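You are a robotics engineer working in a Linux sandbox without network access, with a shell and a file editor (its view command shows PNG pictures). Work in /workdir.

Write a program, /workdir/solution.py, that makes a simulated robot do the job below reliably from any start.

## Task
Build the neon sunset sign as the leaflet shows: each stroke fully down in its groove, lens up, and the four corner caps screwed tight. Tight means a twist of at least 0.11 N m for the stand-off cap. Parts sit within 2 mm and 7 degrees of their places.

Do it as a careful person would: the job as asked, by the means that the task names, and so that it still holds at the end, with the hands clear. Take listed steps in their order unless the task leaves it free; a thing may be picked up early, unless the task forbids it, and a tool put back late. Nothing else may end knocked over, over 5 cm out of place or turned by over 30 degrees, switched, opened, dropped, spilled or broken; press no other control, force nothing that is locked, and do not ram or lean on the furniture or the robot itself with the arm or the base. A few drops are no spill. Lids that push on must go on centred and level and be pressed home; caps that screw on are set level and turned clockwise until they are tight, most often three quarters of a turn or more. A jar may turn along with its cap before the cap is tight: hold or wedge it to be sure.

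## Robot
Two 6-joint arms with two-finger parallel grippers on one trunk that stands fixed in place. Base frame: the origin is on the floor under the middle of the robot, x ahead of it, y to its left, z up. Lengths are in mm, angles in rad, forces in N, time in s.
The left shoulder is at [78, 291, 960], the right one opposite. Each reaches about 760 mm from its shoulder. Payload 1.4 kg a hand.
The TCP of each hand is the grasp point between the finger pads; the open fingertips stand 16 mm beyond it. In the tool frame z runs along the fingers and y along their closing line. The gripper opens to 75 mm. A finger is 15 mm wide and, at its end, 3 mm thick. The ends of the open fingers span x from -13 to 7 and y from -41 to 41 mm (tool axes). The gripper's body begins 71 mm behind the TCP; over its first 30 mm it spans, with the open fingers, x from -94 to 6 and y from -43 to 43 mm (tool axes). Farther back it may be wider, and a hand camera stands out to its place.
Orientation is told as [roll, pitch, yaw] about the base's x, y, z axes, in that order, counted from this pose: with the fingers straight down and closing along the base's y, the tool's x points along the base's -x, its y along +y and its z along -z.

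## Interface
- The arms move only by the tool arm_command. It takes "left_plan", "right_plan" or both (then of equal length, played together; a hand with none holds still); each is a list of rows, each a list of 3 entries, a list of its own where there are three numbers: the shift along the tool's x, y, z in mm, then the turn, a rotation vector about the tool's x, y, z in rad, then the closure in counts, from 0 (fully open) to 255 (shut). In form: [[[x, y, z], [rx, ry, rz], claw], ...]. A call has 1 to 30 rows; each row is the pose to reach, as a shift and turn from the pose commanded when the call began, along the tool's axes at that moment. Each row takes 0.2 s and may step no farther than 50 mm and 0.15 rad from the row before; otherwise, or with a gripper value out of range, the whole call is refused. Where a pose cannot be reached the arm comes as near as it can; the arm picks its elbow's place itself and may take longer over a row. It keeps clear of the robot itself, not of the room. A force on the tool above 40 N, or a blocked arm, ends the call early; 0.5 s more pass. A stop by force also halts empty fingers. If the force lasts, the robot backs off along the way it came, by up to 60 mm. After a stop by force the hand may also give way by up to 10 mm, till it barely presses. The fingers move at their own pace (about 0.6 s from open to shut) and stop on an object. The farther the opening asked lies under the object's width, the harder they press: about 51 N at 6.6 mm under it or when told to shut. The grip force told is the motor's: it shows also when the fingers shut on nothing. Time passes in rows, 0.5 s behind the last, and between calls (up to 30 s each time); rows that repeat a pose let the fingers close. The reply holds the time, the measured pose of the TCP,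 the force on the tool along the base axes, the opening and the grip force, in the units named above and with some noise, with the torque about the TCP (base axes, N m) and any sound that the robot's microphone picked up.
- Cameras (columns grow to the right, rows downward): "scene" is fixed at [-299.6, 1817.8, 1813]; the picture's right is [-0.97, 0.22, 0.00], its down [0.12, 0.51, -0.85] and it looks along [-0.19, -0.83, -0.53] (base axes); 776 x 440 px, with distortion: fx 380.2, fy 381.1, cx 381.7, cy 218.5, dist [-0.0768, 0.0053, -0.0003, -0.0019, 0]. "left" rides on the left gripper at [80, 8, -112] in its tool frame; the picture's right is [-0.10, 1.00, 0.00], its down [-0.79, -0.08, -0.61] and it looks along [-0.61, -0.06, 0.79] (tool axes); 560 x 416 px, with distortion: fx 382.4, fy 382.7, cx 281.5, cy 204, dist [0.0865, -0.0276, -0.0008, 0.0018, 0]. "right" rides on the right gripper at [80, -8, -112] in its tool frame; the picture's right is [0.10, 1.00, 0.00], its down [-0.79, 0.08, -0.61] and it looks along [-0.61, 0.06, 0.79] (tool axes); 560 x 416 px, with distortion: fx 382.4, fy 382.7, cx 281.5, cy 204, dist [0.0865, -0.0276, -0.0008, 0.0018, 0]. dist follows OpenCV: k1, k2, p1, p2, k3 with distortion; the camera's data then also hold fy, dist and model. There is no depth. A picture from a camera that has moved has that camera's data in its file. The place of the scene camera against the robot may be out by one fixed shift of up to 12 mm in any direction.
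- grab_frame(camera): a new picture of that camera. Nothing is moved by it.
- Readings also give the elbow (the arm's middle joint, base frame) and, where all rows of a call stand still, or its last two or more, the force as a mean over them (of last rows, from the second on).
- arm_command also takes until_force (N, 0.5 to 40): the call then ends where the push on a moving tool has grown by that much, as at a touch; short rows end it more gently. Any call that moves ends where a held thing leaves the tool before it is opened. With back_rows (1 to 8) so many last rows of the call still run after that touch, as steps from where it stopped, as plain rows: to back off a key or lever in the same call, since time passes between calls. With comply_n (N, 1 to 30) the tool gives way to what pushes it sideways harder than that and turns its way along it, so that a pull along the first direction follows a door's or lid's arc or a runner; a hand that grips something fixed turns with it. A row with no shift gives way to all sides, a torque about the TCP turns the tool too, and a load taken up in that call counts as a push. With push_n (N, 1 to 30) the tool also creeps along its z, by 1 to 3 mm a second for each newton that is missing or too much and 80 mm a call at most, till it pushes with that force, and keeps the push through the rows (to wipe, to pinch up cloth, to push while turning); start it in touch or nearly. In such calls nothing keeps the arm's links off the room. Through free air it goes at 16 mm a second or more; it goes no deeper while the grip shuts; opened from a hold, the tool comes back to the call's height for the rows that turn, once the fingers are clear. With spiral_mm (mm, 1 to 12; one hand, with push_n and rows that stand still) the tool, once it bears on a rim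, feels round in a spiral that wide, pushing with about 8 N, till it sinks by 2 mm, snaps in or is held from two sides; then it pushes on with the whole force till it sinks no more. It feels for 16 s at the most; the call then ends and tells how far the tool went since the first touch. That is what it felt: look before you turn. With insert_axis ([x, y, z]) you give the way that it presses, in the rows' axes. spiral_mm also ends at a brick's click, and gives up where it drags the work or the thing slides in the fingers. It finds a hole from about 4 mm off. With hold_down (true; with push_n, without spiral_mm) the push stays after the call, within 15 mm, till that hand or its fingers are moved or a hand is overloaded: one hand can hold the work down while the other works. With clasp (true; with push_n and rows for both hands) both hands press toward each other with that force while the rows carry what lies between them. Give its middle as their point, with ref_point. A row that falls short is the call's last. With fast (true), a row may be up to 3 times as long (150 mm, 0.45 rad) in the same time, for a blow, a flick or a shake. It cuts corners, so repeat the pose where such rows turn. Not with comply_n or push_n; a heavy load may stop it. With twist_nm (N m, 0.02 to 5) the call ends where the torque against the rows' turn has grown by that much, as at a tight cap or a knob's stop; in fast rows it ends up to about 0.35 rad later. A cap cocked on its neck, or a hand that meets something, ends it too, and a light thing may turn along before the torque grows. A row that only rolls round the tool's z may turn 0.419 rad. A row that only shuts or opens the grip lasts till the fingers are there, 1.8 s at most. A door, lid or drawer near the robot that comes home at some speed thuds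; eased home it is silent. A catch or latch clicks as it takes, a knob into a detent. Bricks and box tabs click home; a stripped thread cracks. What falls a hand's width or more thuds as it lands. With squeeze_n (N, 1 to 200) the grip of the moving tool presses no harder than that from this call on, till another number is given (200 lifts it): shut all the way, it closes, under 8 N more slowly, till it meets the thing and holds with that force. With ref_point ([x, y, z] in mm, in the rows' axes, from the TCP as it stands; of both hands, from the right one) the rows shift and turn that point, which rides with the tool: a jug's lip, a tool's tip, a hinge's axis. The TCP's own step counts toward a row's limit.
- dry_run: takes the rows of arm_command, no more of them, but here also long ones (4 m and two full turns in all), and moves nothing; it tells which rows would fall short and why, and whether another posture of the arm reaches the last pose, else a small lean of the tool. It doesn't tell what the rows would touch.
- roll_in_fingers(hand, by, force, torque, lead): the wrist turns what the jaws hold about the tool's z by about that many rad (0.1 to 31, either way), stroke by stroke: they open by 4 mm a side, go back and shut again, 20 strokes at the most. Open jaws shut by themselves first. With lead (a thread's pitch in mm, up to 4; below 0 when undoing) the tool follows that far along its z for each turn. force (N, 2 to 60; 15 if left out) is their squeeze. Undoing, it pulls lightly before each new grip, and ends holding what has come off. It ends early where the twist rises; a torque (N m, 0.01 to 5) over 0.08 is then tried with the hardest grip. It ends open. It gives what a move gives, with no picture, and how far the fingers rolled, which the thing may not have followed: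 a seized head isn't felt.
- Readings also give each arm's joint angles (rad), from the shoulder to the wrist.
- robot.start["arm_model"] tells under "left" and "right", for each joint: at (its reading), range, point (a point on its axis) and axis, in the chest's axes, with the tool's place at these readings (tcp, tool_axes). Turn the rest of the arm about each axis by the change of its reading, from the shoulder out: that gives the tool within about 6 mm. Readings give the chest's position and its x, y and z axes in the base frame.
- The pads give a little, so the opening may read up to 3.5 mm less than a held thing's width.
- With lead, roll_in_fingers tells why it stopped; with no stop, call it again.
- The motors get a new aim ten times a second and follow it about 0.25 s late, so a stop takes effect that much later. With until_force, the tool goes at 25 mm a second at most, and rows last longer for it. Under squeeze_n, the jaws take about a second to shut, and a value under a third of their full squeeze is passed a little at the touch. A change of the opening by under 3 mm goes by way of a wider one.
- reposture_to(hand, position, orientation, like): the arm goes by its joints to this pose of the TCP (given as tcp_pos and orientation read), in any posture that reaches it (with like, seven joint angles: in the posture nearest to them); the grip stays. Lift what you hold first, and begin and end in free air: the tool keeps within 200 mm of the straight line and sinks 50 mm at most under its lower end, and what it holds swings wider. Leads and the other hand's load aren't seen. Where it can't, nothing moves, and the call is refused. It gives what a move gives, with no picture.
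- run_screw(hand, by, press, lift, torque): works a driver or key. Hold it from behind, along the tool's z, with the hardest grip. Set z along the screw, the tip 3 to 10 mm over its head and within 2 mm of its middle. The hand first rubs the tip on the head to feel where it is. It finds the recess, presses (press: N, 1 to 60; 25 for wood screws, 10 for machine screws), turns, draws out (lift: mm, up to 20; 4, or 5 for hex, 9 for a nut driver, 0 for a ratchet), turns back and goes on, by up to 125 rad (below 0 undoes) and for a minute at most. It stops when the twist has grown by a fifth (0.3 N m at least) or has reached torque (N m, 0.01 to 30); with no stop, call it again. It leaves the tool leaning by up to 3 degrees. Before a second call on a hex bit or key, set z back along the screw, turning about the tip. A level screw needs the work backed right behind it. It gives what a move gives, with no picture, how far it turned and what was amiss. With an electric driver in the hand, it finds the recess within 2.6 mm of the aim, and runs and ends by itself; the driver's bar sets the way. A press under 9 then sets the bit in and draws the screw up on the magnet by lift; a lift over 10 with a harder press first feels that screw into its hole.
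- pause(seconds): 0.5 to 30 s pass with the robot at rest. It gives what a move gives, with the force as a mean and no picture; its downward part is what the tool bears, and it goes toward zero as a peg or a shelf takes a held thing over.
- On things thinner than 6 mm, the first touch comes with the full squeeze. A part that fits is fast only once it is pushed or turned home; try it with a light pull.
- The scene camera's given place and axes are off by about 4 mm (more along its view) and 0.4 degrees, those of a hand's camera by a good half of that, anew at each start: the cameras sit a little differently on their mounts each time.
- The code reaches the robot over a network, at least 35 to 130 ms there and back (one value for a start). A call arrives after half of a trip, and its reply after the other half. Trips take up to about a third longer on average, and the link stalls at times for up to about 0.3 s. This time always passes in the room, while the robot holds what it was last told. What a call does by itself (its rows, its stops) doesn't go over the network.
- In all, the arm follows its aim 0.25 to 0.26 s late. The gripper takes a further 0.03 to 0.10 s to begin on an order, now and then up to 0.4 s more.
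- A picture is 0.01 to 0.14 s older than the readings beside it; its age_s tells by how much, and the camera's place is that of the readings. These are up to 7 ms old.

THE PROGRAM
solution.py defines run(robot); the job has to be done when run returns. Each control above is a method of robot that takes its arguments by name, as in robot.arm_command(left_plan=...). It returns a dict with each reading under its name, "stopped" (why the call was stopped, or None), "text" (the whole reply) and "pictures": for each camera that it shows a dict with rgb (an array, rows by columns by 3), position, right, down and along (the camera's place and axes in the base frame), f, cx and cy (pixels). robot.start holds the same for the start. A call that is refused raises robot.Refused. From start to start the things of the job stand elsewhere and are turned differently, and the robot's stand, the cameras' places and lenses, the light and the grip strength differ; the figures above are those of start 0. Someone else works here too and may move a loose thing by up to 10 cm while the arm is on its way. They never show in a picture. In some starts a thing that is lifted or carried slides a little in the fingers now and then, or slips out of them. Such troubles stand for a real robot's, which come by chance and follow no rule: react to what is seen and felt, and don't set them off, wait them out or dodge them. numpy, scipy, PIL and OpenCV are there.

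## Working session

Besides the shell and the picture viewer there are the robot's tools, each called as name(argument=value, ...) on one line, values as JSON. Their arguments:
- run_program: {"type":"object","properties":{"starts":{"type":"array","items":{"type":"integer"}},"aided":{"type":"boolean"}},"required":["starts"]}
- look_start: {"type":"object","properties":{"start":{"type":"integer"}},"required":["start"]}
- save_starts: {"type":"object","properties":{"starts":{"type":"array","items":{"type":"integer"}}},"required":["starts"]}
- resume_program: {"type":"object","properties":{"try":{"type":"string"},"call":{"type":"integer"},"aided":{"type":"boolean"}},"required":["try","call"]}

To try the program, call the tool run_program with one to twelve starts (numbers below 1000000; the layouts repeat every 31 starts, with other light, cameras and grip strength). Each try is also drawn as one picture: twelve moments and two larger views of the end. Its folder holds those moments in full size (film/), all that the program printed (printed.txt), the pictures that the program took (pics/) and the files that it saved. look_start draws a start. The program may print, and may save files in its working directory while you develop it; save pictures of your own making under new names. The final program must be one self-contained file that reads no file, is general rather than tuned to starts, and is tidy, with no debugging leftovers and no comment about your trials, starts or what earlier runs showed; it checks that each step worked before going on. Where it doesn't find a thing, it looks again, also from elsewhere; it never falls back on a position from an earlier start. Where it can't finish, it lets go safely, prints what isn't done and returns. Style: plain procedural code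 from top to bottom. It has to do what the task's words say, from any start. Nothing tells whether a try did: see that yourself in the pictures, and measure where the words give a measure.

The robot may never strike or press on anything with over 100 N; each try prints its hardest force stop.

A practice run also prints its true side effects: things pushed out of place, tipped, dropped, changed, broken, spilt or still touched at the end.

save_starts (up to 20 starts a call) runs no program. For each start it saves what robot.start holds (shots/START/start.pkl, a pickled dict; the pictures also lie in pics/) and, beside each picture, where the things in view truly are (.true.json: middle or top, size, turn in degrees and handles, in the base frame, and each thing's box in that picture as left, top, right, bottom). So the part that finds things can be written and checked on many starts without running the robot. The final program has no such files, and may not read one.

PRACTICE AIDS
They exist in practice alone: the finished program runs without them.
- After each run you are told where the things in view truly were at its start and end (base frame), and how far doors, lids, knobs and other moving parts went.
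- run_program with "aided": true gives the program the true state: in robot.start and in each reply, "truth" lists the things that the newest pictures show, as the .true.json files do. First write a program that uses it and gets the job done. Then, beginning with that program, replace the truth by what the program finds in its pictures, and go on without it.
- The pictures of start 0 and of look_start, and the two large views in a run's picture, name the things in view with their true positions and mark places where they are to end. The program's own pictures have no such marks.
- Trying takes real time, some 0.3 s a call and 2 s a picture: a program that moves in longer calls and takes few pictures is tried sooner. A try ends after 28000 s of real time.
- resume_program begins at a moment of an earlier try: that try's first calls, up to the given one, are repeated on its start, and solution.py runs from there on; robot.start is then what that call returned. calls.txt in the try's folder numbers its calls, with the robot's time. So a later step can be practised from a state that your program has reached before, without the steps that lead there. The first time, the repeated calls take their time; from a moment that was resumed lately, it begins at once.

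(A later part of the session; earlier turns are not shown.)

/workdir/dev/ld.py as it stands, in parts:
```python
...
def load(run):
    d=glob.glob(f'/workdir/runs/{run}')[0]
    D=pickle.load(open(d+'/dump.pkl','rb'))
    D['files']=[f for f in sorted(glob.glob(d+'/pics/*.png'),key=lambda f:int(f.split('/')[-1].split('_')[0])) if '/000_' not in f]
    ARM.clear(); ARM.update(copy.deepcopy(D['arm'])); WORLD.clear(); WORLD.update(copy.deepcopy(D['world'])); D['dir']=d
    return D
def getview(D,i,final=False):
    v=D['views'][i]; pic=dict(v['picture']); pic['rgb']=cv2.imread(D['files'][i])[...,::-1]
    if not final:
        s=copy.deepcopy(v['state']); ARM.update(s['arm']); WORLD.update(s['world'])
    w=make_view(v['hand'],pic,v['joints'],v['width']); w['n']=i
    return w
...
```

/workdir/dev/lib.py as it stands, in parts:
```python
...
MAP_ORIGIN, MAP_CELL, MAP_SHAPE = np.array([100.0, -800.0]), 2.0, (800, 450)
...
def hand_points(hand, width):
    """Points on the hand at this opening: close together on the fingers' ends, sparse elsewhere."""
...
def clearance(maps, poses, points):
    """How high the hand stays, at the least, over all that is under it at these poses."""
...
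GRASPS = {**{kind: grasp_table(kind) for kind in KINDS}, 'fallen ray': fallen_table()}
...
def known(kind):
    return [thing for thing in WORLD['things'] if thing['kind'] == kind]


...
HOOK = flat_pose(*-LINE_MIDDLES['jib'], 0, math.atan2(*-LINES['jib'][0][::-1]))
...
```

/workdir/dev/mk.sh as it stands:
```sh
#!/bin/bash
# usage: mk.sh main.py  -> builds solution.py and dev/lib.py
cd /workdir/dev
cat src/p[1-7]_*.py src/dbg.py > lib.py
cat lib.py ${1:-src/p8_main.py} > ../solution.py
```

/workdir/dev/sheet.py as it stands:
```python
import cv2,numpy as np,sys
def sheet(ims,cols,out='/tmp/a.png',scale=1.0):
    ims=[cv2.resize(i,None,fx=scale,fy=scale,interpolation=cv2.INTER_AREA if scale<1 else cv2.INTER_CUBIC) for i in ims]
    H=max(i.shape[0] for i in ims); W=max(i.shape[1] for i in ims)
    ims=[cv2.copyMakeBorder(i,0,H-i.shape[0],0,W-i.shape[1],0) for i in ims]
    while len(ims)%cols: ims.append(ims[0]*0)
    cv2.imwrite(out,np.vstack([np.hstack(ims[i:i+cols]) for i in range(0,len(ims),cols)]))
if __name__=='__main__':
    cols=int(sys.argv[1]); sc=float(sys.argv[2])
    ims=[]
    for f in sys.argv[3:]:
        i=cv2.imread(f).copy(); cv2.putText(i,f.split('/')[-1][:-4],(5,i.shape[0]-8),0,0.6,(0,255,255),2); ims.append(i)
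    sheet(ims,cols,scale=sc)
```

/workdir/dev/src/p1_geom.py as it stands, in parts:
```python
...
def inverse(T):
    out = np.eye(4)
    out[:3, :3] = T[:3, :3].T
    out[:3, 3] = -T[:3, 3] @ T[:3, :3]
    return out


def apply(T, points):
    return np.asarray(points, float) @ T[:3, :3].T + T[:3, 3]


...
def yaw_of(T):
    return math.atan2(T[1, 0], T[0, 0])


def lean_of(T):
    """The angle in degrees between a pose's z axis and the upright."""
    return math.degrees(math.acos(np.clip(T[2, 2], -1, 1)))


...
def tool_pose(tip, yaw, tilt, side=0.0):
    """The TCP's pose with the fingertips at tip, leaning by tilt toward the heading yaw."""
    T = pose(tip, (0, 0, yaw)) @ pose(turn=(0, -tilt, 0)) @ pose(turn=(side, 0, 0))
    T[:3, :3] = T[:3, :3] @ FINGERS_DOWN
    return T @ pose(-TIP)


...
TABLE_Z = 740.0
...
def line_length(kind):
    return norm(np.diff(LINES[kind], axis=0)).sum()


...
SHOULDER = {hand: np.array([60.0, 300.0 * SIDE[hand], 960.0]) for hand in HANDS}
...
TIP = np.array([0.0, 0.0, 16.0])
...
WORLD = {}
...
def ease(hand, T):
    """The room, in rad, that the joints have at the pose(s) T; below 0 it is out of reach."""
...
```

```bash
cd /workdir/dev; cat src/p7_c_board.py src/p7_d_stroke.py
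```

```text
# ---------------------------------------------------------------- moving the board

EASY_RADIUS, NEAREST_STUD, STUD_OPENING = 503.0, 275.0, 24.0
STUD_POINTS = np.c_[STUDS, np.zeros(4)]


def hover(hand, goal, claw=None):
    """Brings the held thing, or else the TCP, over the board to goal(), and measures the board from there."""
    for attempt in range(3):
        WORLD['board'], held = levelled(WORLD['board'], BOARD_Z), ARM[hand]['held']
        if not held:
            park(OTHER[hand])
            travel(hand, within_reach(hand, goal()), claw)
        elif not carry(hand, goal()):
            return False
        view = look(hand)
        if held and not see_grip(view) and held['moves'] < 3:
            return False
        if see_board(view, goal()[:3, 3], held_pixels(view)) or attempt == 2:
            return True
        locate_board(hand)


def board_distance(A, B):
    """How far the studs lie apart, in the mean, between poses of the board."""
    return norm(STUD_POINTS @ np.swapaxes((A - B)[..., :3, :3], -1, -2) + (A - B)[..., None, :3, 3]).mean(-1)


def gap_to_board(boards, thing):
    """How far a thing lies outside of the board at these poses."""
    points = apply(thing['pose'], MESHES[thing['kind']][::2, ::5].reshape(-1, 3))
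    local = (points - boards[..., None, :3, 3]) @ boards[..., :3, :2]
    return (np.abs(local) - BOARD_HALF).max(-1).min(-1)


def board_goal():
    """The best place for the board: its studs in easy reach, and no loose thing shut in by it."""
    board, maps = levelled(WORLD['board'], BOARD_Z), height_maps()
    boards = np.array([board] + [flat_pose(board[0, 3] + x, board[1, 3] + y, BOARD_Z, yaw_of(board) + yaw)
                                 for x in range(-225, 76, 15) for y in range(-180, 181, 15)
                                 for yaw in np.radians(range(-48, 49, 8))])
    studs = STUD_POINTS @ np.swapaxes(boards[:, :3, :3], 1, 2) + boards[:, None, :3, 3]
    radii = np.minimum(*[norm((studs - SHOULDER[hand])[..., :2]) for hand in HANDS])
    costs = np.maximum(radii - EASY_RADIUS, 0).sum(1) / 10
    rim = box_points((*-BOARD_HALF - 20, 0), (*BOARD_HALF + 20, 1), 30)[::2]
    cells = np.rint(cells_of(rim @ np.swapaxes(boards[:, :3, :3], 1, 2) + boards[:, None, :3, 3]))
    fits = at_pixels(WORLD['table'] & (WORLD['fixtures'] <= TABLE_Z), cells).all(1) & (studs[..., 0].min(1) > NEAREST_STUD)
    costs[1:] += np.where(fits, 3 + board_distance(boards, board) / 60, np.inf)[1:]
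    for thing in WORLD['things']:
        close = gap_to_board(boards, thing) < 34
        if thing['askew']:
            continue
        if close[0] and not can_pick(thing, maps):
            costs += 25 * close
        else:
            costs[1:] += 0.6 * close[1:]
    return boards[costs.argmin()]


def dragged(board, stud, shift):
    """Where the board comes to lie when one of its studs is drawn by this shift."""
    for _ in range(8):
        lever = np.cross([0, 0, 1], board[:3, :3] @ STUD_POINTS[stud]) / norm(STUDS[stud])
        slide = np.linalg.solve(np.eye(3) + np.outer(lever, lever), shift / 8)
        board = flat_pose(*board[:3, 3] + slide, yaw_of(board) + lever @ slide / norm(STUDS[stud]))
    return board


def pull_board(goal):
    """Draws the board by a bare stud toward a pose; False if no pull would bring it nearer."""
    board, maps, table, pulls = levelled(WORLD['board'], BOARD_Z), height_maps(), GRASPS['cap'], []
    for stud in set(range(len(STUDS))) - WORLD['capped']:
        shift = apply(goal, STUD_POINTS[stud]) - apply(board, STUD_POINTS[stud])
        shift *= min(1, 75 / (norm(shift) + 1e-6))
        gain = board_distance(board, goal) - board_distance(dragged(board, stud, shift), goal)
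        holds = shifted(table['pose'], stud_place(stud) - [0, 0, 1.5])
        for hand in HANDS if gain > 4 else ():
            costs = table['cost'] + pose_costs(hand, holds, np.full(len(holds), STUD_OPENING), maps) + pose_costs(
                hand, shifted(holds, shift), np.full(len(holds), 8), (WORLD['fixtures'],) * 2)
            pulls.append((costs.min() - gain / 6, stud, hand, costs.argmin(), shift.tolist()))
    cost, stud, hand, grasp, shift = min(pulls, default=[np.inf] * 5)
    if not np.isfinite(cost):
        return False

    def hold():
        return shifted(table['pose'][grasp], stud_place(stud) - [0, 0, 1.5])

    log('PULL', stud, hand, np.array(shift), 'tilt', round(math.degrees(TILTS[grasp % len(TILTS)])))  #DBG
    hover(hand, lambda: raised(hold(), 24), claw_for(STUD_OPENING))
    if board_distance(levelled(WORLD['board'], BOARD_Z), board) > 15:
        return True
    settle(hand, hold(), 2.5, 1.8, 0.04, 4)
    lag = lag_of(hand)
    set_grip(hand, 0, squeeze_n=30)
    start = tool(hand)
    if 2 < ARM[hand]['width'] < 9:
        path = [shifted(start, share * np.array(shift)) for share in np.linspace(0, 1, 12)]
        drive(hand, [pushing(hand, T, apply(T, TIP), 4 * unit(np.array(shift)), lag) for T in path])
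    log('  pulled', ARM[hand]['width'], apply(tool(hand), TIP) - apply(start, TIP), WORLD['reply'][hand + '_force'])  #DBG
    WORLD['board'] = dragged(board, stud, (apply(tool(hand), TIP) - apply(start, TIP)) * [1, 1, 0])
    log('  foreseen', WORLD['board'][:2, 3], math.degrees(yaw_of(WORLD['board'])))  #DBG
    let_go(hand, STUD_OPENING - 6)
    locate_board(hand)
    return True


def arrange_board():
    """Moves the board where that is needed, having cleared its way; False if it stays where it is."""
    locate_board()
    start, goal = levelled(WORLD['board'], BOARD_Z), board_goal()
    log('ARRANGE', start[:2, 3], math.degrees(yaw_of(start)), goal[:2, 3], math.degrees(yaw_of(goal)))  #DBG
    if board_distance(start, goal) < 10:
        return False
    boards = np.array([blend(start, goal, share) for share in np.linspace(0, 1, 6)])
    way, stuck = np.max([board_footprint(T, 25) for T in boards], 0), []
    for _ in range(2 * len(WORLD['things'])):
        things = [thing for thing in WORLD['things'] if not any(thing is other for other in stuck)
                  and gap_to_board(boards, thing).min() < min(32, gap_to_board(start, thing) - 3)]
        if not things:
            break
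        if not move_away(things[0], way):
            stuck.append(things[0])
    for _ in range(10):
        if board_distance(levelled(WORLD['board'], BOARD_Z), goal) < 12 or not pull_board(goal):
            break
    return board_distance(levelled(WORLD['board'], BOARD_Z), start) > 8


# ---------------------------------------------------------------- fetching

def fetch(kind, finish):
    """Gets a thing into a hand that can bring it to its goal, at the cost finish(hand, maps); the hand, or None."""
    arranged = False
    for _ in range(16):
        if kind == 'ray' and known('fallen ray') and not known(kind):
            if not stand_up():
                return None
            continue
        if not known(kind):
            if kind == 'fallen ray' or not search(kind, WORLD['board'][:3, 3]):
                return None
            continue
        askew = [thing for thing in known(kind) if thing['askew']]
        maps = height_maps(without=askew)
        costs = {hand: finish(hand, maps) for hand in HANDS}
        awkward = min((costs[hand] + GRASPS[kind]['cost']).min() for hand in HANDS) > 7
        plan = plan_for(askew or known(kind), costs)
        log('PLAN', kind, plan and (plan['hand'], round(float(plan['cost']), 1), plan['thing']['pose'][:3, 3].round().tolist(), 'tilt', round(180 - lean_of(GRASPS[kind]['pose'][plan['grasp']])), 'skew', int(plan['skew']), plan['place'][:2, 3].tolist() if 'place' in plan else ''))  #DBG
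        if plan is None and any(clear_round(thing) for thing in known(kind) if not can_pick(thing, height_maps())):
            continue
        if (plan is None or awkward and not askew) and not arranged:
            arranged = True
            if arrange_board():
                continue
        if plan is None:
            if not any(rake(thing) for thing in known(kind) if not can_pick(thing, maps)):
                return None
        elif pick(plan):
            if 'place' not in plan:
                return plan['hand']
            put_down(plan['hand'], plan['place'])
    return None


def tell_sides(thing):
    """Looks along a fallen ray, from either end, to tell its lens from its foot."""
    flip, for_flip = flat_pose(0, 0, 0, math.pi), 0.0
    for _, view in zip(range(3), close_views(nearer_hand(thing['pose'][:3, 3]), thing['pose'], (0, 180))):
        fits = [ray_fit(view, 'fallen ray', thing['pose'] @ T, close_spread(thing), (0,)) for T in (np.eye(4), flip)]
        log('  fallen', [fit and round(float(fit['miss']), 2) for fit in fits], true_near(thing['pose'][:3, 3]))  #DBG
        if all(fits) and min(fit['miss'] for fit in fits) < 0.85:
            thing['pose'], for_flip = fits[0]['pose'], for_flip + fits[0]['miss'] - fits[1]['miss']
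        if abs(for_flip) > 0.25:
            break
    thing['pose'] = thing['pose'] @ (flip if for_flip > 0 else np.eye(4))


def stand_up():
    """Takes a fallen ray by its ends and sets it on its foot; False if it can't be taken."""
    for thing in known('fallen ray'):
        tell_sides(thing)
    hand = fetch('fallen ray', lambda hand, maps: GRASPS['fallen ray']['righting'])
    if hand is None:
        return not known('fallen ray')
    held, holds = ARM[hand]['held'], GRASPS['ray']['pose']
    grip = held['grip'] @ FALL
    grasp = np.argmin(((holds - inverse(grip))[:, :3, :3] ** 2).sum((1, 2)))
    log('STAND UP', hand, np.degrees(turn_of(grip @ pose() @ holds[grasp])))  #DBG
    # The wrist turns as far as the table lets it; the ray drops through the last few degrees.
    grip[:3, :3] = holds[grasp, :3, :3].T
    ARM[hand]['held'] = dict(new_thing('ray', levelled(held['pose'], TABLE_Z)), grasp=grasp, grip=grip, taken=grip)
    rise(hand, 45)
    set_aside(hand)
    return True


# ---------------------------------------------------------------- setting a stroke in

# Where the lead comes down, along the groove from its end and across it.
TAPS = [(-3, 0), (-3.5, -2.3), (-3.5, 2.3), (-5.5, 0)]
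TAP_FORCE, END_FORCE, WAG = 2.5, 2.8, math.radians(1.5)


def press_in(hand, way, slack):
    """From above its groove, taps a stroke's lead in and then lowers the rest; True if it went down to within slack."""
    held, side = ARM[hand]['held'], way['side']
    mouth, end = raised(WORLD['board'] @ way['seat'] @ way['frame'], GROOVE_DEPTH), way['frame'][:3, 3]

    def lead_place():
        T = inverse(mouth) @ held_pose(hand) @ way['frame']
        return T[:3, 3] - [0, 0, FOOT_HALF_WIDTH * abs(T[2, 1])]

    def step(place, force=(0, 0, 0), share=1.0, yaw=0.0):
        T = led_in(way, place, share, yaw)
        at = T @ inverse(held['grip'])
        return pushing(hand, at, apply(T, end) if share else apply(at, TIP), mouth[:3, :3] @ force, lag)

    def note(tag):  #DBG
        log('  I', tag, lead_place(), np.degrees(turn_of(inverse(mouth) @ held_pose(hand) @ way['frame'])))  #DBG

    rim = 0.0
    for x, y in TAPS:
        y = side * (y - 6 * way['roll'])
        lag = lag_of(hand) if lead_place()[2] > rim + 2 else lag
        drive(hand, [step((x, y, rim + height)) for height in (5, 4, 3.3, 3)])
        note('near')  #DBG
        lag = lag_of(hand)
        drive(hand, [step((x, y, rim + 3 - 6 * share), (0, 0, -TAP_FORCE * share ** 2)) for share in (0.3, 0.6, 0.85, 1)]
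              + [step((x, y + side * share, rim - 4), (0, side * share * TAP_FORCE, -TAP_FORCE))
                 for share in (0, 0.5, 1, 1, 0.3)])
        note('tap')  #DBG
        if lead_place()[2] < rim - 2.6:
            break
        rim = max(rim, lead_place()[2] - 0.5)
        drive(hand, [step((x, y, height)) for height in (rim, rim + 3)])
    else:
        return False
    x, y, floor = lead_place()
    drive(hand, [step((x + share * (0.5 - x), y / 2, floor), (share * END_FORCE, across * side, -1))
                 for share, across in ((0.3, 0.5), (0.7, 1), (1, 0), (1, -1), (1, 0), (1, 1), (1, 0))])
    note('along')  #DBG
    if lead_place()[0] > 6.3 or lead_place()[2] > floor + 1.7:
        return False
    shares = (0.88, 0.76, 0.65, 0.55, 0.46, 0.38, 0.31, 0.25, 0.2, 0.15, 0.11, 0.07, 0.04, 0.02, 0.01, 0.01)
    drive(hand, [step((0.5, 0, floor), (END_FORCE, 1.2 * math.cos(turn), -1.5 - 2 * (1 - share)), share, WAG * math.sin(turn))
                 for share, turn in zip(shares, np.arange(1, 17) * math.pi / 2)])
    note('level')  #DBG
    if norm(lead_place()[:2]) > 9:
        return False
    for wider in (1, 2):
        turns = np.arange(12) * math.pi / 3
        sizes = np.minimum(1, np.minimum(turns + 0.6, turns[-1] - turns) / 2)
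        drive(hand, [step((0, 0, floor), (3 * size * math.cos(turn), 3 * size * math.sin(turn), -2.5 - 0.35 * turn), 0,
                          wider * size * WAG * math.sin(1.5 * turn)) for size, turn in zip(sizes, turns)])
        note('final')  #DBG
        if lead_place()[2] < floor + 1.3:
            break
    return lead_place()[2] < floor + slack and holding(hand)


def seat_offset(view, groove):
    """How far a stroke appears from its seat at the most; None where the view doesn't tell."""
    kind, seat = GROOVES[groove][0], seat_of(groove)
    if not see_board(view, (WORLD['board'] @ seat)[:3, 3], silhouette(view, kind, WORLD['board'] @ seat, 7)):
        return None
    T, line = WORLD['board'] @ seat, MESHES[kind][:, 5]
    fit = fit_thing(view, kind, T, np.diag(1 / np.square([5, 5, 0.02, 0.001, 0.001, 0.2])), (8, 5, 3, 2), sunk=True)
    offset = norm(apply(fit['pose'], line) - apply(T, line)).max() if fit and fit['share'] > 0.3 else np.inf
    log('  offset', groove, offset, fit and (fit['hits'], round(float(fit['share']), 2)), true_near(T[:3, 3]))  #DBG
    return offset


def is_seated(hand, groove):
    """Looks from up to four sides whether a stroke is down in its groove."""
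    offsets = []
    for _, view in zip(range(4), close_views(hand, WORLD['board'] @ seat_of(groove), (90, -90))):
        offset = seat_offset(view, groove)
        offsets += [] if offset is None else [offset]
        if offsets and (offsets[0] < 1.4 or len(offsets) > 1 and max(offsets) < 2.0):
            return True
        if len(offsets) == 3 or len(offsets) == 2 and min(offsets) > 2.5:
            break
    return not offsets or np.median(offsets) < 2.0


def try_groove(hand, groove):
    """Tries the best ways into a groove with the held stroke; True if it is down."""
    ways, costs = ways_into(groove), way_costs(hand, groove, [ARM[hand]['held']['grasp']], height_maps())[:, 0]
    for slack in (1.3, 2.6):
        way = ways[np.argmin(costs)]
        log('WAY', groove, round(math.degrees(yaw_of(way['frame']))), way['side'], round(math.degrees(way['pitch'])), round(math.degrees(way['roll'])), costs.min())  #DBG
        costs[np.argmin(costs)] += 1.2
        if not hover(hand, lambda: led_in(way, (-3, 0, 12))):
            return False
        log('  joints', ARM[hand]['joints'])  #DBG
        if press_in(hand, way, slack):
            return True
        log('NOT DOWN')  #DBG
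        unload(hand)
    return False


def give_back(hand, finish):
    """Sets aside a held thing that wouldn't go in, to be taken afresh and in another way."""
    held, maps = ARM[hand]['held'], height_maps()
    blame(held, hand, held['grasp'])
    set_aside(hand, {other: finish(other, maps) + GRASPS[held['kind']]['cost'] + held['troubles'][other] for other in HANDS})


def note_unseated(groove):
    """Finds a stroke that lies on the board about its groove."""
    log('NOT SEATED', groove)  #DBG
    kind, seat = GROOVES[groove][0], WORLD['board'] @ seat_of(groove)
    WORLD['filled'].discard(groove)
    if not any(take_in(view, kind) for view in views_of(seat[:3, 3], 220)):
        WORLD['things'].append(new_thing(kind, raised(seat, 3), askew=True))


def build_stroke(groove):
    def finish(hand, maps):
        return groove_costs(hand, groove, maps)

    for _ in range(5):
        hand = fetch(GROOVES[groove][0], finish)
        if hand is None:
            return False
        if try_groove(hand, groove):
            let_go(hand, RELEASE_ROOM)
            if is_seated(hand, groove):
                WORLD['filled'].add(groove)
                return True
            note_unseated(groove)
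        elif holding(hand):
            give_back(hand, finish)
    return False


def unseated_grooves():
    """Looks over the whole sign once more; the grooves whose strokes are no longer down."""
    doubtful = set(WORLD['filled'])
    for x, y in ((-95, 40), (-70, -60), (70, -60), (80, 30), (0, 50)):
        for view in views_of(apply(WORLD['board'], (x, y, 0)), 210):
            for groove in sorted(doubtful):
                seat = WORLD['board'] @ seat_of(groove)
                if overlap(view, GROOVES[groove][0], seat)[1] > 0.9 and norm((seat - view['camera'])[:3, 3]) < 270:
                    offset = seat_offset(view, groove)
                    doubtful -= {groove} if offset is not None and offset < 1.2 else set()
            break
    log('DOUBTFUL', sorted(doubtful))  #DBG
    return [groove for groove in sorted(doubtful) if not is_seated(nearer_hand((WORLD['board'] @ seat_of(groove))[:3, 3]), groove)]
```

```bash
cd /workdir/dev; cat src/p7_e_cap.py src/p8_main.py src/dbg.py ld.py oracle.py ins.py
```

```text
# ---------------------------------------------------------------- screwing a cap on

CAP_OPENING = 2 * CAP_RADIUS + 8
TIGHT_TWIST = 0.17


def press_on(hand, stud, heading):
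    """Taps the held cap down over a stud; True if the stud went into it."""
    held = ARM[hand]['held']

    def goal(place):
        return flat_pose(*stud_place(stud) + place, heading - heading_of(inverse(held['grip'])))

    def cap_place():
        return held_pose(hand)[:3, 3] - stud_place(stud)

    def step(place, force=(0, 0, 0)):
        return pushing(hand, goal(place) @ inverse(held['grip']), stud_place(stud) + place, force, lag)

    run = np.linspace(-4.5, 4.5, 19)
    spots = np.dstack(np.meshgrid(run, run)).reshape(-1, 2)
    for _ in range(2):
        if not hover(hand, lambda: goal((0, 0, STUD_HEIGHT + 12))):
            return False
        lag, odds = lag_of(hand), np.exp(-0.5 * (norm(spots) / 1.5) ** 2)
        for _ in range(9):
            x, y = spots[np.argmax(cv2.blur(odds.reshape(19, 19), (3, 3)))]
            drive(hand, [step((x, y, STUD_HEIGHT + height)) for height in (5, 4, 3.3, 3)])
            log('  C near', x, y, cap_place())  #DBG
            lag = lag_of(hand)
            drive(hand, [step((x, y, STUD_HEIGHT + 3 - 6 * share), (0, 0, -1.5 * share ** 2)) for share in (0.3, 0.6, 0.85, 1)]
                  + [step((x, y, STUD_HEIGHT - 3), (2 * size * math.cos(turn), 2 * size * math.sin(turn), -1.5))
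                     for size, turn in zip((0.6, 1, 1, 1, 1, 1, 1, 0.5, 0), np.arange(9) * math.pi / 3)])
            log('  C tap', cap_place())  #DBG
            if cap_place()[2] < STUD_HEIGHT - 2.6:
                x, y, _ = cap_place()
                drive(hand, [step((x, y, 3), (*force, -3)) for force in ((1.5, 0), (0, 1.5), (-1.5, 0), (0, -1.5), (0, 0))])
                log('  C final', cap_place())  #DBG
                if 1.5 < cap_place()[2] < STUD_HEIGHT - 3 and norm(cap_place()[:2]) < 6:
                    return holding(hand)
                break
            odds *= 1 - 0.85 * np.exp(-0.5 * (norm(spots - cap_place()[:2]) / 1.1) ** 2)
            drive(hand, [step((x, y, STUD_HEIGHT + height)) for height in (0, 3)])
        log('NOT ON')  #DBG
        unload(hand)
    return False


def cap_pixels(view, stud):
    return silhouette(view, 'cap', pose(stud_place(stud) + [0, 0, 3]), 6)


def tighten(hand, stud):
    """Turns a cap, stroke by stroke, until two strokes running have met the twist of a tight one."""
    way = turning_way(hand, stud, height_maps())
    if way is None:
        return False
    first, last = way['middle'] + way['sweep'] / 2, way['middle'] - way['sweep'] / 2
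    log('TURNING', stud, hand, np.degrees([way['tilt'], way['sweep']]))  #DBG

    def hold(heading):
        return hold_at(stud_place(stud) + [0, 0, 3], heading, way['tilt'])

    def heading():
        return way['middle'] + wrap(heading_of(tool(hand)) - way['middle'])

    def arc_to(end, step):
        return [hold(angle) for angle in np.linspace(heading(), end, math.ceil(abs(end - heading()) / step) + 2)[1:]]

    total, stops, misses, unseen = 0.0, 0, 0, 0.0
    hover(hand, lambda: raised(hold(first), 25), claw_for(CAP_OPENING + 4))
    while stops < 2 and total < 12 * math.pi and misses < 4:
        if unseen > 7:
            view, unseen = look(hand), 0
            see_board(view, stud_place(stud), cap_pixels(view, stud))
            log('  cap', true_near(stud_place(stud)), true_board())  #DBG
        anchor(hand)
        settle(hand, hold(first), 2.5, 3.5, 0.1, 2)
        set_grip(hand, 0, squeeze_n=35)
        start, gripped = heading(), ARM[hand]['width'] > 2 * CAP_RADIUS - 5
        ran = gripped and drive(hand, arc_to(last, 0.13), twist_nm=TIGHT_TWIST)
        angle, gripped = start - heading(), ARM[hand]['width'] > 2 * CAP_RADIUS - 5
        log('TURN', ran, math.degrees(angle), math.degrees(total), miss_of(hand, hold(heading()))[0], ARM[hand]['width'], WORLD['reply'][hand + '_grasp_force'])  #DBG
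        total, unseen = total + max(angle, 0.2), unseen + angle
        stops = 0 if ran or not gripped else stops + 1 if angle < 0.6 else 1
        set_grip(hand, CAP_OPENING)
        if not gripped:
            misses += 1
            rise(hand, 25)
            hover(hand, lambda: raised(hold(first), 25))
        elif stops < 2:
            drive(hand, arc_to(first, 0.28), fast=True)
    rise(hand, 38)
    return stops == 2


def cap_height(hand, stud):
    """How high a cap's foot stands over the board; None if no cap is seen on the stud."""
    def views():
        yield look(hand)
        yield from close_views(hand, pose(stud_place(stud)), range(0, 360, 60))

    for _, view in zip(range(4), views()):
        seen = see_board(view, stud_place(stud), cap_pixels(view, stud))
        fit = fit_thing(view, 'cap', pose(stud_place(stud) + [0, 0, 2.5]),
                        np.diag(1 / np.square([0.03, 0.03, 10, 0.001, 0.001, 0.001])), (8, 5, 3, 2))
        log('  cap height', seen, fit and (round(fit['pose'][2, 3] - stud_place(stud)[2], 1), round(fit['share'], 2)), true_near(stud_place(stud)))  #DBG
        if seen and fit and fit['share'] > 0.45:
            return fit['pose'][2, 3] - stud_place(stud)[2]
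    return None


def build_cap(stud):
    def finish(hand, maps):
        return stud_costs(hand, stud, maps)

    for _ in range(4):
        hand = fetch('cap', finish)
        if hand is None:
            return
        way = turning_way(hand, stud, height_maps())
        if not (way and press_on(hand, stud, way['middle'])):
            if holding(hand):
                give_back(hand, finish)
            continue
        let_go(hand, RELEASE_ROOM + 3)
        if cap_height(hand, stud) is None and any(take_in(view, 'cap') for view in views_of(stud_place(stud), 240)):
            continue
        for _ in range(3):
            tight, height = tighten(hand, stud), cap_height(hand, stud)
            if tight and (height is None or height < 1.6):
                WORLD['tight'].add(stud)
                break
        WORLD['capped'].add(stud)
        return


# ---------------------------------------------------------------- the job

def rake_in_far_things():
    """While the jib is still loose, draws in what will be out of reach when its turn comes."""
    def too_far(thing):
        turn = KINDS.index(thing['kind']) if thing['kind'] in KINDS else len(KINDS)
        earlier = [other for other in WORLD['things'] if other['kind'] in KINDS[:turn]]
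        return gap_to_board(WORLD['board'], thing) > 34 and not can_pick(thing, height_maps(without=earlier))

    for _ in range(6):
        if not any(rake(thing) for thing in WORLD['things'] if too_far(thing)):
            return


def mend_strokes():
    """Checks all strokes that are in, and sets those in again that have come up."""
    for groove in unseated_grooves():
        note_unseated(groove)
        build_stroke(groove)


def build_sign():
    """Does the leaflet's steps in their order, and ends at the first one that can't be done."""
    if not survey():
        return
    arrange_board()
    for groove, (kind, *_) in enumerate(GROOVES):
        log('GROOVE', groove, kind)  #DBG
        if kind == 'jib':
            rake_in_far_things()
        if not build_stroke(groove):
            log('FAILED', groove)  #DBG
            continue  #DBG
            return
    mend_strokes()
    arrange_board()
    for stud in sorted(range(len(STUDS)), key=lambda stud: -stud_place(stud)[0]):
        log('STUD', stud)  #DBG
        build_cap(stud)
    mend_strokes()


def hands_clear():
    for hand in HANDS:
        if holding(hand):
            set_aside(hand)
        park(hand)


def run(robot):
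    begin(robot)
    try:  #DBG
        work(robot)  #DBG
    finally:  #DBG
        dump()  #DBG
def work(robot):  #DBG
    for step in (build_sign, hands_clear):
        try:
            step()
        except robot.Refused as refusal:
            print('The robot refused a move:', refusal)
    undone = [f'{kind} (step {groove + 1})' for groove, (kind, *_) in enumerate(GROOVES) if groove not in WORLD['filled']]
    undone += [f'cap {stud + 1}' for stud in range(len(STUDS)) if stud not in WORLD['tight']]
    print('Not done: ' + ', '.join(undone) if undone else 'The sign is built.')

import pickle, time, copy  #DBG
VIEWS = []  #DBG
TRACE = []  #DBG
def log(*a):  #DBG
    line = ' '.join(str(x) for x in ['[%.0f c%d v%d]' % (WORLD.get('time', 0), WORLD.get('calls', 0), len(VIEWS) - 1)] + [np.round(x, 2).tolist() if isinstance(x, (np.ndarray, float, np.floating)) else x for x in a])  #DBG
    open('log.txt', 'a').write(line + '\n')  #DBG
def trace(tag, reply, plans):  #DBG
    TRACE.append((tag, {k: v for k, v in reply.items() if k not in ('pictures', 'truth')}, {h: ARM[h]['aim'].copy() for h in HANDS}))  #DBG
    WORLD['calls'] = WORLD.get('calls', 0) + 1  #DBG
    extra = [l for l in reply['text'].split('\n') if l and not l.startswith(('left_', 'right_', 'chest', 't:', 'stops so far')) and 'joints allow' not in l]  #DBG
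    if extra: log('TEXT', *extra)  #DBG
def snapshot():  #DBG
    return copy.deepcopy(dict(arm={h: dict(ARM[h], held=ARM[h]['held'] and dict(ARM[h]['held'], view=None)) for h in HANDS}, world={k: v for k, v in WORLD.items() if k not in ('robot', 'table', 'unseen', 'fixtures', 'misses', 'reply', 'truth', 'views')}))  #DBG
def keep_view(view, picture):  #DBG
    WORLD['calls'] = WORLD.get('calls', 0) + 1  #DBG
    view['n'] = len(VIEWS)  #DBG
    s = snapshot()  #DBG
    for h in HANDS: s['arm'][h]['sights'] = [0] * len(s['arm'][h]['sights'])  #DBG
    VIEWS.append(dict(hand=view['hand'], joints=view['joints'], width=view['width'], picture={k: v for k, v in picture.items() if k != 'rgb'}, state=s, truth=WORLD.get('truth')))  #DBG
def dump():  #DBG
    pickle.dump(dict(views=VIEWS, trace=TRACE, arm={h: dict(ARM[h], held=None) for h in HANDS}, world={k: v for k, v in WORLD.items() if k not in ('robot', 'views')}), open('dump.pkl', 'wb'))  #DBG
def off_seat(T, groove, board=None):  #DBG
    d = inverse((WORLD['board'] if board is None else board) @ seat_of(groove)) @ T  #DBG
    if d[0, 0] < 0: d = pose(turn=(0, 0, math.pi)) @ d  #DBG
    return np.r_[d[:3, 3], np.degrees(turn_of(d))]  #DBG
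def true_near(place):  #DBG
    things = [t for t in WORLD.get('truth') or [] if 'board' not in t['name']]  #DBG
    t = min(things, key=lambda t: norm(np.array(t['centre']) - place), default=None)  #DBG
    return t and (t['name'], t['centre'], t.get('yaw'), t.get('tilt'), t.get('foot_top_z'))  #DBG
def true_board():  #DBG
    return [(t['centre'][:2], t['yaw']) for t in WORLD.get('truth') or [] if 'board' in t['name']]  #DBG
import lib,glob,pickle,cv2,numpy as np,json,re,copy
from lib import *
from sheet import sheet
np.set_printoptions(linewidth=200,suppress=True)
lib.log=lambda *a: print(*[np.round(x, 2).tolist() if isinstance(x, (np.ndarray, float, np.floating)) else x for x in a])
def load(run):
    d=glob.glob(f'/workdir/runs/{run}')[0]
    D=pickle.load(open(d+'/dump.pkl','rb'))
    D['files']=[f for f in sorted(glob.glob(d+'/pics/*.png'),key=lambda f:int(f.split('/')[-1].split('_')[0])) if '/000_' not in f]
    ARM.clear(); ARM.update(copy.deepcopy(D['arm'])); WORLD.clear(); WORLD.update(copy.deepcopy(D['world'])); D['dir']=d
    return D
def getview(D,i,final=False):
    v=D['views'][i]; pic=dict(v['picture']); pic['rgb']=cv2.imread(D['files'][i])[...,::-1]
    if not final:
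        s=copy.deepcopy(v['state']); ARM.update(s['arm']); WORLD.update(s['world'])
    w=make_view(v['hand'],pic,v['joints'],v['width']); w['n']=i
    return w
def bgr(view): return view['rgb'][...,::-1].copy()
def crop(view,c,r,z,gamma=1.0):
    M=np.array([[z,0,-z*(c[0]-r[0])],[0,z,-z*(c[1]-r[1])]],float)
    im=cv2.warpAffine(bgr(view),M,(int(2*r[0]*z),int(2*r[1]*z)),flags=cv2.INTER_CUBIC)
    im=(255*(im/255.)**gamma).astype(np.uint8)
    return im,lambda p:(np.asarray(p)-np.array(c)+r)*z
def dots(im,P,col=(0,255,255),r=1):
    for p in np.reshape(P,(-1,2)):
        if abs(p).max()<5000: cv2.circle(im,(int(p[0]*8),int(p[1]*8)),int(r*8),col,-1,cv2.LINE_AA,3)
def draw(im,v,kind,T,f=lambda p:p,col=(0,255,255),r=1,sunk=False):
    rel=inverse(v['camera'])@T; p,d,a,b=(SUNK_CREASES if sunk else CREASES)[kind].transpose(1,0,2); s=inverse(rel)[:3,3]-p
    dots(im,f(to_pixels(v,apply(rel,p[((a*s).sum(1)>0)!=((b*s).sum(1)>0)]))),col,r)
KN={'neon sun':'sun','neon ray':'ray','neon hull':'hull','neon mainsail':'mainsail','neon jib':'jib','long neon wave':'long wave','short neon wave':'short wave','neon gull':'gull','stand-off cap':'cap'}
def truth(s):
    th={}
    for c in ['scene','left','right']:
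        for t in json.load(open(f'/workdir/shots/{int(s)%31}/pics/000_{c}.true.json'))['things']: th[(t['name'],tuple(t['centre']))]=t
    return list(th.values())
def show(D,idx,cols=4,scale=0.85,zoom=None):
    ims=[]
    for i in idx:
        im=cv2.imread(D['files'][i])
        if zoom: im=cv2.resize(im[max(0,150-zoom*3//4):150+zoom*3//4,280-zoom:280+zoom],None,fx=280/zoom,fy=280/zoom,interpolation=cv2.INTER_CUBIC)
        cv2.putText(im,'v%d'%i,(5,im.shape[0]-8),0,0.7,(0,255,255),2); ims.append(im)
    sheet(ims,cols,scale=scale)
# whole-job dry run: kinematic robot, oracle vision; catches slips in the code and dead ends in the planning
import sys,time,os,types,math,pickle,numpy as np
src=open('/workdir/dev/lib.py').read()+open('/workdir/dev/src/p8_main.py').read()
def make(s,verbose):
    M=types.ModuleType('m'); exec(compile(src,'/workdir/dev/full.py','exec'),M.__dict__); g=M.__dict__
    import ld
    W,A=M.WORLD,M.ARM; out=[]
    def log(*a):
        line=' '.join(str(np.round(x,1).tolist() if isinstance(x,(np.ndarray,float,np.floating)) else x) for x in a)
        if verbose and not line.startswith(' '): print('[%.0f]'%W.get('time',0),line,flush=True)
        out.append(line)
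    g['log']=log; g['trace']=lambda *a:None; g['keep_view']=lambda *a:None; g['dump']=lambda:None
    class Fake:
        class Refused(Exception): pass
        def __init__(r):
            r.start=pickle.load(open(f'/workdir/shots/{s}/start.pkl','rb')); r.r=dict(r.start); r.T={}; r.shut={h:0 for h in M.HANDS}
            for h in M.HANDS:
                T=M.pose(r.r[h+'_tcp_pos']); T[:3,:3]=M.Rotation.from_euler('xyz',r.r[h+'_orientation']).as_matrix()@M.FINGERS_DOWN; r.T[h]=T
        def arm_command(r,**k):
            for h in M.HANDS:
                if h+'_plan' in k:
                    p=k[h+'_plan']; prev=np.eye(4); f=3 if k.get('fast') else 1
                    for row in p:
                        T=M.pose(row[0],row[1]); d=M.inverse(prev)@T; assert M.norm(d[:3,3])<=50*f and M.norm(M.turn_of(d))<=.15*f; prev=T
                    r.T[h]=r.T[h]@T; r.r[h+'_tcp_pos']=r.T[h][:3,3].tolist(); r.r[h+'_orientation']=M.Rotation.from_matrix(r.T[h][:3,:3]@M.FINGERS_DOWN).as_euler('xyz').tolist()
                    r.r[h+'_width']=max(75*(1-p[-1][2]/255),r.shut[h])
            r.r['t']+=.2*len(p)+.6; r.r['text']=''; r.r['stopped']=None; return r.r
        def grab_frame(r,camera): r.r['t']+=.3; return {'pictures':{camera:r.start['pictures'][camera]}}
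    R=Fake()
    def survey():
        T=ld.truth(s); b=[t for t in T if 'board' in t['name']][0]
        W['board']=M.flat_pose(*b['centre'][:2],770,math.radians(b['yaw']))
        W['things']=[M.new_thing(ld.KN[t['name']],M.flat_pose(*t['centre'][:2],740,math.radians(t['yaw']))) for t in T if t['name'] in ld.KN]
        fx=M.PLATE.copy()
        for t in T:
            if t['name'] not in ld.KN and 'board' not in t['name']:
                m=np.zeros(M.MAP_SHAPE,np.uint8); P=M.flat_pose(*t['centre'][:2],0,math.radians(t['yaw']))
                M.fill_hull(m,M.cells_of(M.apply(P,np.c_[np.sign(M.STUDS)*np.array(t['size'][:2])/2,np.zeros(4)])))
                if t['name']=='leaflet':
                    behind=M.MAP_CELL*(np.arange(M.MAP_SHAPE[1])-m.argmax(1)[:,None]); fx=np.maximum(fx,m*(740+np.minimum(20+2*behind,265)))
                else: fx=np.maximum(fx,m*t['foot_top_z'][1])
        W['fixtures']=np.float32(fx)
        front=min([t['pose'][0,3] for t in W['things']]+[b['centre'][0]-120])-35
        W['table']=np.uint8((M.MAP_POINTS[...,0]>max(front,195))&(M.MAP_POINTS[...,0]<front+700)&(abs(M.MAP_POINTS[...,1])<600)); W['unseen']=0*W['table']
        log('N',len(W['things'])); return True
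    g['survey']=survey; g['refit']=lambda *a,**k:True; g['see_board']=lambda *a,**k:True; g['locate_board']=lambda *a,**k:True
    g['see_grip']=lambda view,*a:None
    g['seat_offset']=lambda *a:0.5; g['overlap']=lambda *a:(1,1); g['cap_height']=lambda *a:0.0
    def wrapf(name,before=None,after=None):
        f=g[name]
        def w(*a,**k):
            if before: before(*a,**k)
            x=f(*a,**k); return after(x,*a,**k) if after else x
        g[name]=w
    def shut(h,w): R.shut[h]=w
    wrapf('pick',lambda p:shut(p['hand'],M.GRASPS[p['thing']['kind']]['width'][p['grasp']]-1))
    wrapf('let_go',None,lambda x,h,room:shut(h,0))
    wrapf('pull_board',lambda goal:[shut(h,5) for h in M.HANDS],lambda x,goal:([shut(h,0) for h in M.HANDS],x)[1])
    wrapf('press_in',None,lambda x,*a:True); wrapf('press_on',None,lambda x,*a:True)
    def tighten(h,stud):
        way=M.turning_way(h,stud,M.height_maps()); log('TURNING',h,way and np.degrees([way['tilt'],way['sweep']])); return True
    g['tighten']=tighten
    def search(kind,near):
        log('SEARCH',kind,near)
        if W.get('raked') is not None and W['raked']['kind']==kind: W['things'].append(W.pop('raked')); return True
        return False
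    g['search']=search
    wrapf('rake',lambda t:W.update(raked=t))
    return M,R,out
if __name__=='__main__':
    open('/workdir/dev/full.py','w').write(src)
    for s in [int(a) for a in sys.argv[1:] if a!='-v']:
        t0=time.time(); M,R,out=make(s,'-v' in sys.argv); M.print=lambda *a:out.append('END '+str(a)); M.run(R)
        c=lambda k:sum(l.startswith(k) for l in out)
        print(s,out[0],'picks',c('closed'),'down',c('DOWN'),'away',c('AWAY'),'pull',c('PULL'),'rake',c('RAKE'),[l for l in out if l.startswith('FAILED')],'tilts',[int(l.split("'tilt', ")[1].split(',')[0]) for l in out if l.startswith('PLAN') and 'tilt' in l and l.endswith("'')")],[l[8:] for l in out if l.startswith('ARRANGE')],'sim %.0f cpu %.0f'%(R.r['t'],time.time()-t0),flush=True)
import sys,glob,re,json
for f in sorted(glob.glob('/workdir/runs/%s/log.txt'%sys.argv[1])):
    print('==',f.split('/')[-2]); out=''
    for l in open(f):
        m=re.match(r'\[(\d+) c\d+ v(-?\d+)\]\s+(.*)',l)
        if not m: continue
        t,v,s=m.groups()
        if s.startswith('GROOVE'): print(out); out='%4s %s:'%(t,s[7:])
        elif s.startswith('STUD'): print(out); out='%4s %s:'%(t,s)
        elif s.startswith('WAY'): w=s.split(); out+=' W(%s,%s,p%s,r%s,c%s)'%tuple(w[2:7])
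        elif s.startswith('I tap'): p=json.loads(re.search(r'\[.*?\]',s).group()); out+=' t%.1f'%p[2]
        elif s.startswith('I final'): p=json.loads(re.search(r'\[.*?\]',s).group()); out+=' F%.1f'%p[2]
        elif s.startswith('C tap'): p=json.loads(re.search(r'\[.*?\]',s).group()); out+=' t%.1f'%p[2]
        elif s.startswith('C final'): p=json.loads(re.search(r'\[.*?\]',s).group()); out+=' F%.1f'%p[2]
        elif s.startswith('offset'): out+=' off%s'%s.split()[2]
        elif s.startswith('cap height'): out+=' h'+(re.search(r'\(np.float64\((.*?)\)|None',s).group(1) or 'None')
        elif s.startswith('PLAN'): out+=' P' if s.rstrip().endswith(("'')",)) else ' P(stage)' if 'None' not in s else ' P(None)'
        elif re.match(r'NOT|FAILED|SLID|DROPPED|SEARCH|PULL|AWAY|RAKE|STAND|REFUSED|TURNING',s): out+=' '+'_'.join(s.split()[:2 if s.startswith('NOT') else 1])+'@v'+v
        elif s.startswith('STOPPED') and 'twist' not in s and 'torque' not in s: out+=' STOP(%s)@v%s'%(s[8:30],v)
    print(out, 'end',t)
```

```bash
cd /workdir/dev; ./mk.sh; cat mp.py; cat t.py; python ins.py '020_start19' | cut -c1-260
```

```text
from ld import *
import sys
def mapim(D):
    W=D['world']; im=np.zeros(MAP_SHAPE+(3,),np.uint8); im[W['table']>0]=(90,130,160); im[W['unseen']>0]=(0,0,200); f=W['fixtures']>TABLE_Z; im[f]=np.clip((W['fixtures'][f]-700)*1.0,0,255)[:,None]*[1,0.6,0.2]
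    im[board_footprint(W['board'])>0]=(60,30,30)
    st=next((v['state']['world'] for v in D['views'] if v['state']['world']['things']),W)
    for t in st['things']:
        h=np.zeros(MAP_SHAPE,np.float32); draw_thing(h,t['kind'],t['pose']); im[h>0]=(0,255,0)
    return np.ascontiguousarray(im[80:750].transpose(1,0,2))
if __name__=='__main__':
    D=load('021_start14')
    ims=[cv2.imread(D['files'][i]) for i in (0,1,2,7,16)]+[cv2.resize(mapim(D),(560,416))]
    sheet(ims,3,scale=0.9)
from ld import *
D=load('020_start19'); v=getview(D,113)
th=known('ray')[0]
flat=np.full(MAP_SHAPE,TABLE_Z,np.float32)
def tr(name,m):
    c,p=raking_ways('right',th,(m,cv2.dilate(m,disc(8)))); g=c.argmin(); T=p[g]@GRASPS['jib']['pose'][g]
    print(name,np.isfinite(c).sum(),c.min(),apply(T,TIP),180-lean_of(T),math.degrees(heading_of(T)),(T@MOUNT['right'])[:3,3])
tr('flat',flat); tr('fix',WORLD['fixtures'])
m=flat.copy(); draw_thing(m,'ray',th['pose']); tr('ray',m)
tr('ray+fix',np.maximum(m,WORLD['fixtures']))
WORLD['fixtures']=flat; tr('nofix',height_maps(without=known('jib'))[0])
== 020_start19
 AWAY@v30 AWAY@v34 AWAY@v38 AWAY@v42 AWAY@v46 PULL@v50 PULL@v52 PULL@v54 PULL@v56
 293 0 sun: P(stage) P W(-88,1,p9,r14,c1.22) t-4.1 F-5.0 off0.43
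 355 1 ray: P W(180,-1,p9,r14,c1.18) t-6.1 F-7.2 off0.53
 388 2 ray: P W(0,-1,p9,r14,c0.75) t-5.1 F-5.8 off0.74
 421 3 ray: P(stage) P W(180,1,p9,r14,c0.68) t-5.6 F-5.0 off0.57
 482 4 ray: P(stage) SEARCH@v87 P(None) AWAY@v89 AWAY@v93 AWAY@v97 PULL@v101 PULL@v103 PULL@v105 PULL@v107 P(None) FAILED@v113
 636 5 ray: P(None) FAILED@v114
 638 6 hull: P(stage) P W(121,1,p9,r14,c1.47) t-0.4 t-1.6 t-0.5 t-0.5 NOT_DOWN@v122 W(121,1,p9,r14,c2.67) t-5.7 F-5.2 off1.62 off0.65
 722 7 mainsail: P(stage) P W(90,1,p9,r14,c1.01) t-4.1 F-4.7 off1.49 off1.64
 781 8 jib: P W(56,1,p9,r14,c1.19) t-4.5 F-5.4 off0.69
 817 9 long wave: P W(-20,1,p9,r14,c1.22) t-1.3 t-5.2 F-4.6 off0.89
 855 10 long wave: P W(160,1,p9,r14,c2.04) t-5.4 F-7.0 off0.99
 901 11 long wave: P W(160,1,p9,r14,c1.2) t-4.0 F-5.4 off0.63
 935 12 short wave: P W(-20,1,p9,r14,c1.04) t-4.5 F-6.2 off1.39
 977 13 short wave: P W(-20,1,p9,r14,c3.73) t-5.3 F-4.9 off0.72
1013 14 gull: P W(143,1,p9,r14,c0.49) t-3.6 F-5.2 off2.4 off1.88 off0.36
1057 15 gull: P W(37,-1,p9,r14,c0.45) t-2.9 F-4.3 off0.69 off0.64 off0.77 off0.84 offinf off0.88 off0.54 off2.26 off0.71 off0.66 off0.6 offinf off1.25 off0.8 off0.98 off0.58 off2.27 off0.85 off0.63 off0.65
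1127 STUD 0: P P t7.7 t8.4 t8.0 t8.7 t8.7 t8.8 t8.8 t14.2 t13.3 NOT_ON@v192 SLID@v193 t6.9 F5.9 h4.1 TURNING@v194 h-0.0
1359 STUD 1: P t4.3 F4.2 h3.6 TURNING@v204 h-4.3 h-3.5 h-0.5
1539 STUD 2: P t8.9 t6.3 F4.4 h4.6 TURNING@v216 h0.7
1698 STUD 3: P t4.8 F4.4 h2.7 h3.0 TURNING@v227 h-1.4 off0.68 off0.69 off0.75 offinf off1.5 off0.6 off0.63 off0.51 off0.3 off0.82 offinf off0.56 off1.25 off2.09 offinf off0.87 off0.63 off1.01 off0.79 off2.12 off1.77 off1.14 end 1913
```

```bash
cd /workdir/dev; cat > t.py <<'E'
from ld import *
D=load('020_start19'); v=getview(D,113)
th=known('ray')[0]
print([(t['kind'],t['pose'][:2,3].round().tolist(),round(math.degrees(yaw_of(t['pose'])))) for t in WORLD['things'] if 'ray' in t['kind']])
print(line_length('jib'))
tb=GRASPS['jib']; holds=inverse(HOOK)@tb['pose']
ok=(holds[:,0,3]<-45)&(holds[:,0,2]>0.5)
for g in np.nonzero(ok)[0]: print(g,apply(holds[g],TIP).round(1),round(180-lean_of(holds[g])),end='; ')
print()
for tilt in (41,46,50,52):
  for z in (752,756,765):
    for r in range(760,600,-1):
        T=tool_pose(SHOULDER['right']*[1,1,0]+[r*math.cos(.12),r*math.sin(.12),z],.12,math.radians(tilt))
        if ease('right',T)>0: break
    flat=np.full(MAP_SHAPE,TABLE_Z,np.float32)
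    print(tilt,z,r,clearance((flat,flat),T,hand_points('right',12)).round(1),end=' | ')
  print()
E
python t.py; grep -n "RAKE" -B3 -A14 ../runs/020_start17/log.txt | cut -c1-170 | head -60
```

```text
[('ray', [786.0, -209.0], 138), ('fallen ray', [359.0, 372.0], 66)]
99.78533591282499
9 [-64.7  -0.    8.4] 35; 10 [-64.7  -0.    8.8] 41; 11 [-64.7  -0.    9.2] 46; 12 [-64.7  -0.    9.4] 50; 13 [-64.7  -0.    8.1] 32; 35 [-58.7  -0.    8.4] 35; 36 [-58.7  -0.    8.8] 41; 37 [-58.7  -0.    9.2] 46; 38 [-58.7  -0.    9.4] 50; 39 [-58.7  -0.    8.1] 32; 61 [-52.7  -0.    8.4] 35; 62 [-52.7  -0.    8.8] 41; 63 [-52.7  -0.    9.2] 46; 64 [-52.7  -0.    9.4] 50; 65 [-52.7  -0.    8.1] 32; 87 [-46.7  -0.    8.4] 35; 88 [-46.7  -0.    8.8] 41; 89 [-46.7  -0.    9.2] 46; 90 [-46.7  -0.    9.4] 50; 91 [-46.7  -0.    8.1] 32; 113 [-40.7  -0.    8.4] 35; 114 [-40.7  -0.    8.8] 41; 115 [-40.7  -0.    9.2] 46; 116 [-40.7  -0.    9.4] 50; 117 [-40.7  -0.    8.1] 32; 140 [-34.7  -0.    8.8] 41; 141 [-34.7  -0.    9.2] 46; 142 [-34.7  -0.    9.4] 50; 
41 752 669 8.3 | 41 756 668 12.3 | 41 765 668 21.3 | 
46 752 688 7.9 | 46 756 688 11.9 | 46 765 687 20.9 | 
50 752 702 7.6 | 50 756 702 11.6 | 50 765 702 20.6 | 
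52 752 708 5.5 | 52 756 709 9.5 | 52 765 709 18.5 | 
261-[485 c296 v88] closed 6.9 57.1 level 738.97 miss [1.07, -0.03, 0.27]
262-[485 c297 v89]   grip ([0.1, 0.3, -0.0], 0.1, 1.38) ([0.3, 0.3, -0.1], 0.12, 1.33)
263-[485 c297 v89]   shown 0.66 None 
264:[485 c297 v89] RAKE ray [775.86, -395.42] [771.41, -417.94, 743.0]
265-[490 c299 v90]   grip ([0.1, 0.3, 0.0], 0.25, 1.24) ([0.8, 0.5, -0.2], 0.42, 1.01)
266-[490 c299 v90]   shown 0.89 0.66 
267-[490 c299 v90]   refit ray [-1.43, 0.05, -0.74] 1.81 33 0.66 0.71
268-[490 c299 v90]   settle [-0.63, 0.19, -27.11] [-0.22, 0.06, -0.06]
269-[491 c300 v90]   settle [-1.87, -0.15, -5.86] [0.09, 0.41, -0.03]
270-[493 c301 v90]   settle [-1.21, -0.49, 4.64] [0.06, 0.06, -0.1]
271-[494 c302 v90]   settle [-1.01, -0.41, 4.76] [-0.03, 0.02, -0.19]
272-[503 c309 v93]   grip ([0.1, 0.3, 0.0], 0.17, 1.32) ([-0.1, 0.5, -0.5], 0.32, 1.2)
273-[503 c309 v93]   shown 0.87 0.66 
274-[505 c310 v93] DOWN jib [-1.46, 0.68, -1.17]
275-[509 c313 v93] SEARCH ray [714.95, -387.45, 739.26]
276-[513 c315 v94]   take_in ray [('ray', [702.0, -386.0, 740.0], 0.61)]
277-[513 c315 v94] PLAN ray ('right', 4.1, [702.0, -386.0, 740.0], 'tilt', 41, 'skew', 0, [388.0, -248.0])
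278-[516 c317 v95]   refit ray [-0.77, -3.87, -0.43] -1.59 23 0.48 0.87
--
409-[710 c437 v128] closed 6.6 56.7 level 740.45 miss [-0.18, -1.79, 1.29]
410-[710 c438 v129]   grip ([-0.2, -0.0, -0.0], 0.59, 0.81) ([-0.7, -0.0, 0.1], 0.76, 0.63)
411-[710 c438 v129]   shown 0.81 None 
412:[710 c438 v129] RAKE short wave [756.97, 186.83] [742.21, 152.18, 743.0]
413-[715 c440 v130]   grip ([-0.2, -0.1, -0.0], 0.94, 0.38) ([-0.3, -0.1, 0.0], 0.96, 0.37)
414-[715 c440 v130]   shown 0.97 0.81 
415-[715 c440 v130]   refit short wave [-1.63, -1.59, 0.43] -0.46 57 0.84 0.41
416-[715 c440 v130]   settle [-2.15, -6.6, -26.89] [0.14, 0.01, -0.53]
417-[716 c441 v130]   settle [1.1, 1.92, 2.75] [0.04, -0.26, 0.23]
418-[718 c442 v130]   settle [0.47, 2.44, 1.01] [0.07, -0.09, 0.35]
419-[727 c449 v133]   grip ([-0.2, -0.1, -0.0], 0.71, 0.66) ([-0.6, -0.0, -0.0], 0.76, 0.6)
420-[727 c449 v133]   shown 0.59 0.81 
421-[729 c450 v133] DOWN jib [-0.24, 0.69, 0.65]
422-[733 c453 v133] SEARCH short wave [696.12, 194.85, 740.43]
423-[737 c455 v134]   take_in short wave []
424-[740 c457 v135]   take_in short wave [('short wave', [750.0, 196.0, 740.0], 0.8)]
425-[740 c457 v135] PLAN jib ('left', 1.4, [388.0, 329.0, 740.0], 'tilt', 8, 'skew', 0, '')
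426-[744 c459 v136]   refit jib [-0.34, 2.9, 0.23] 0.31 84 0.92 0.35
```

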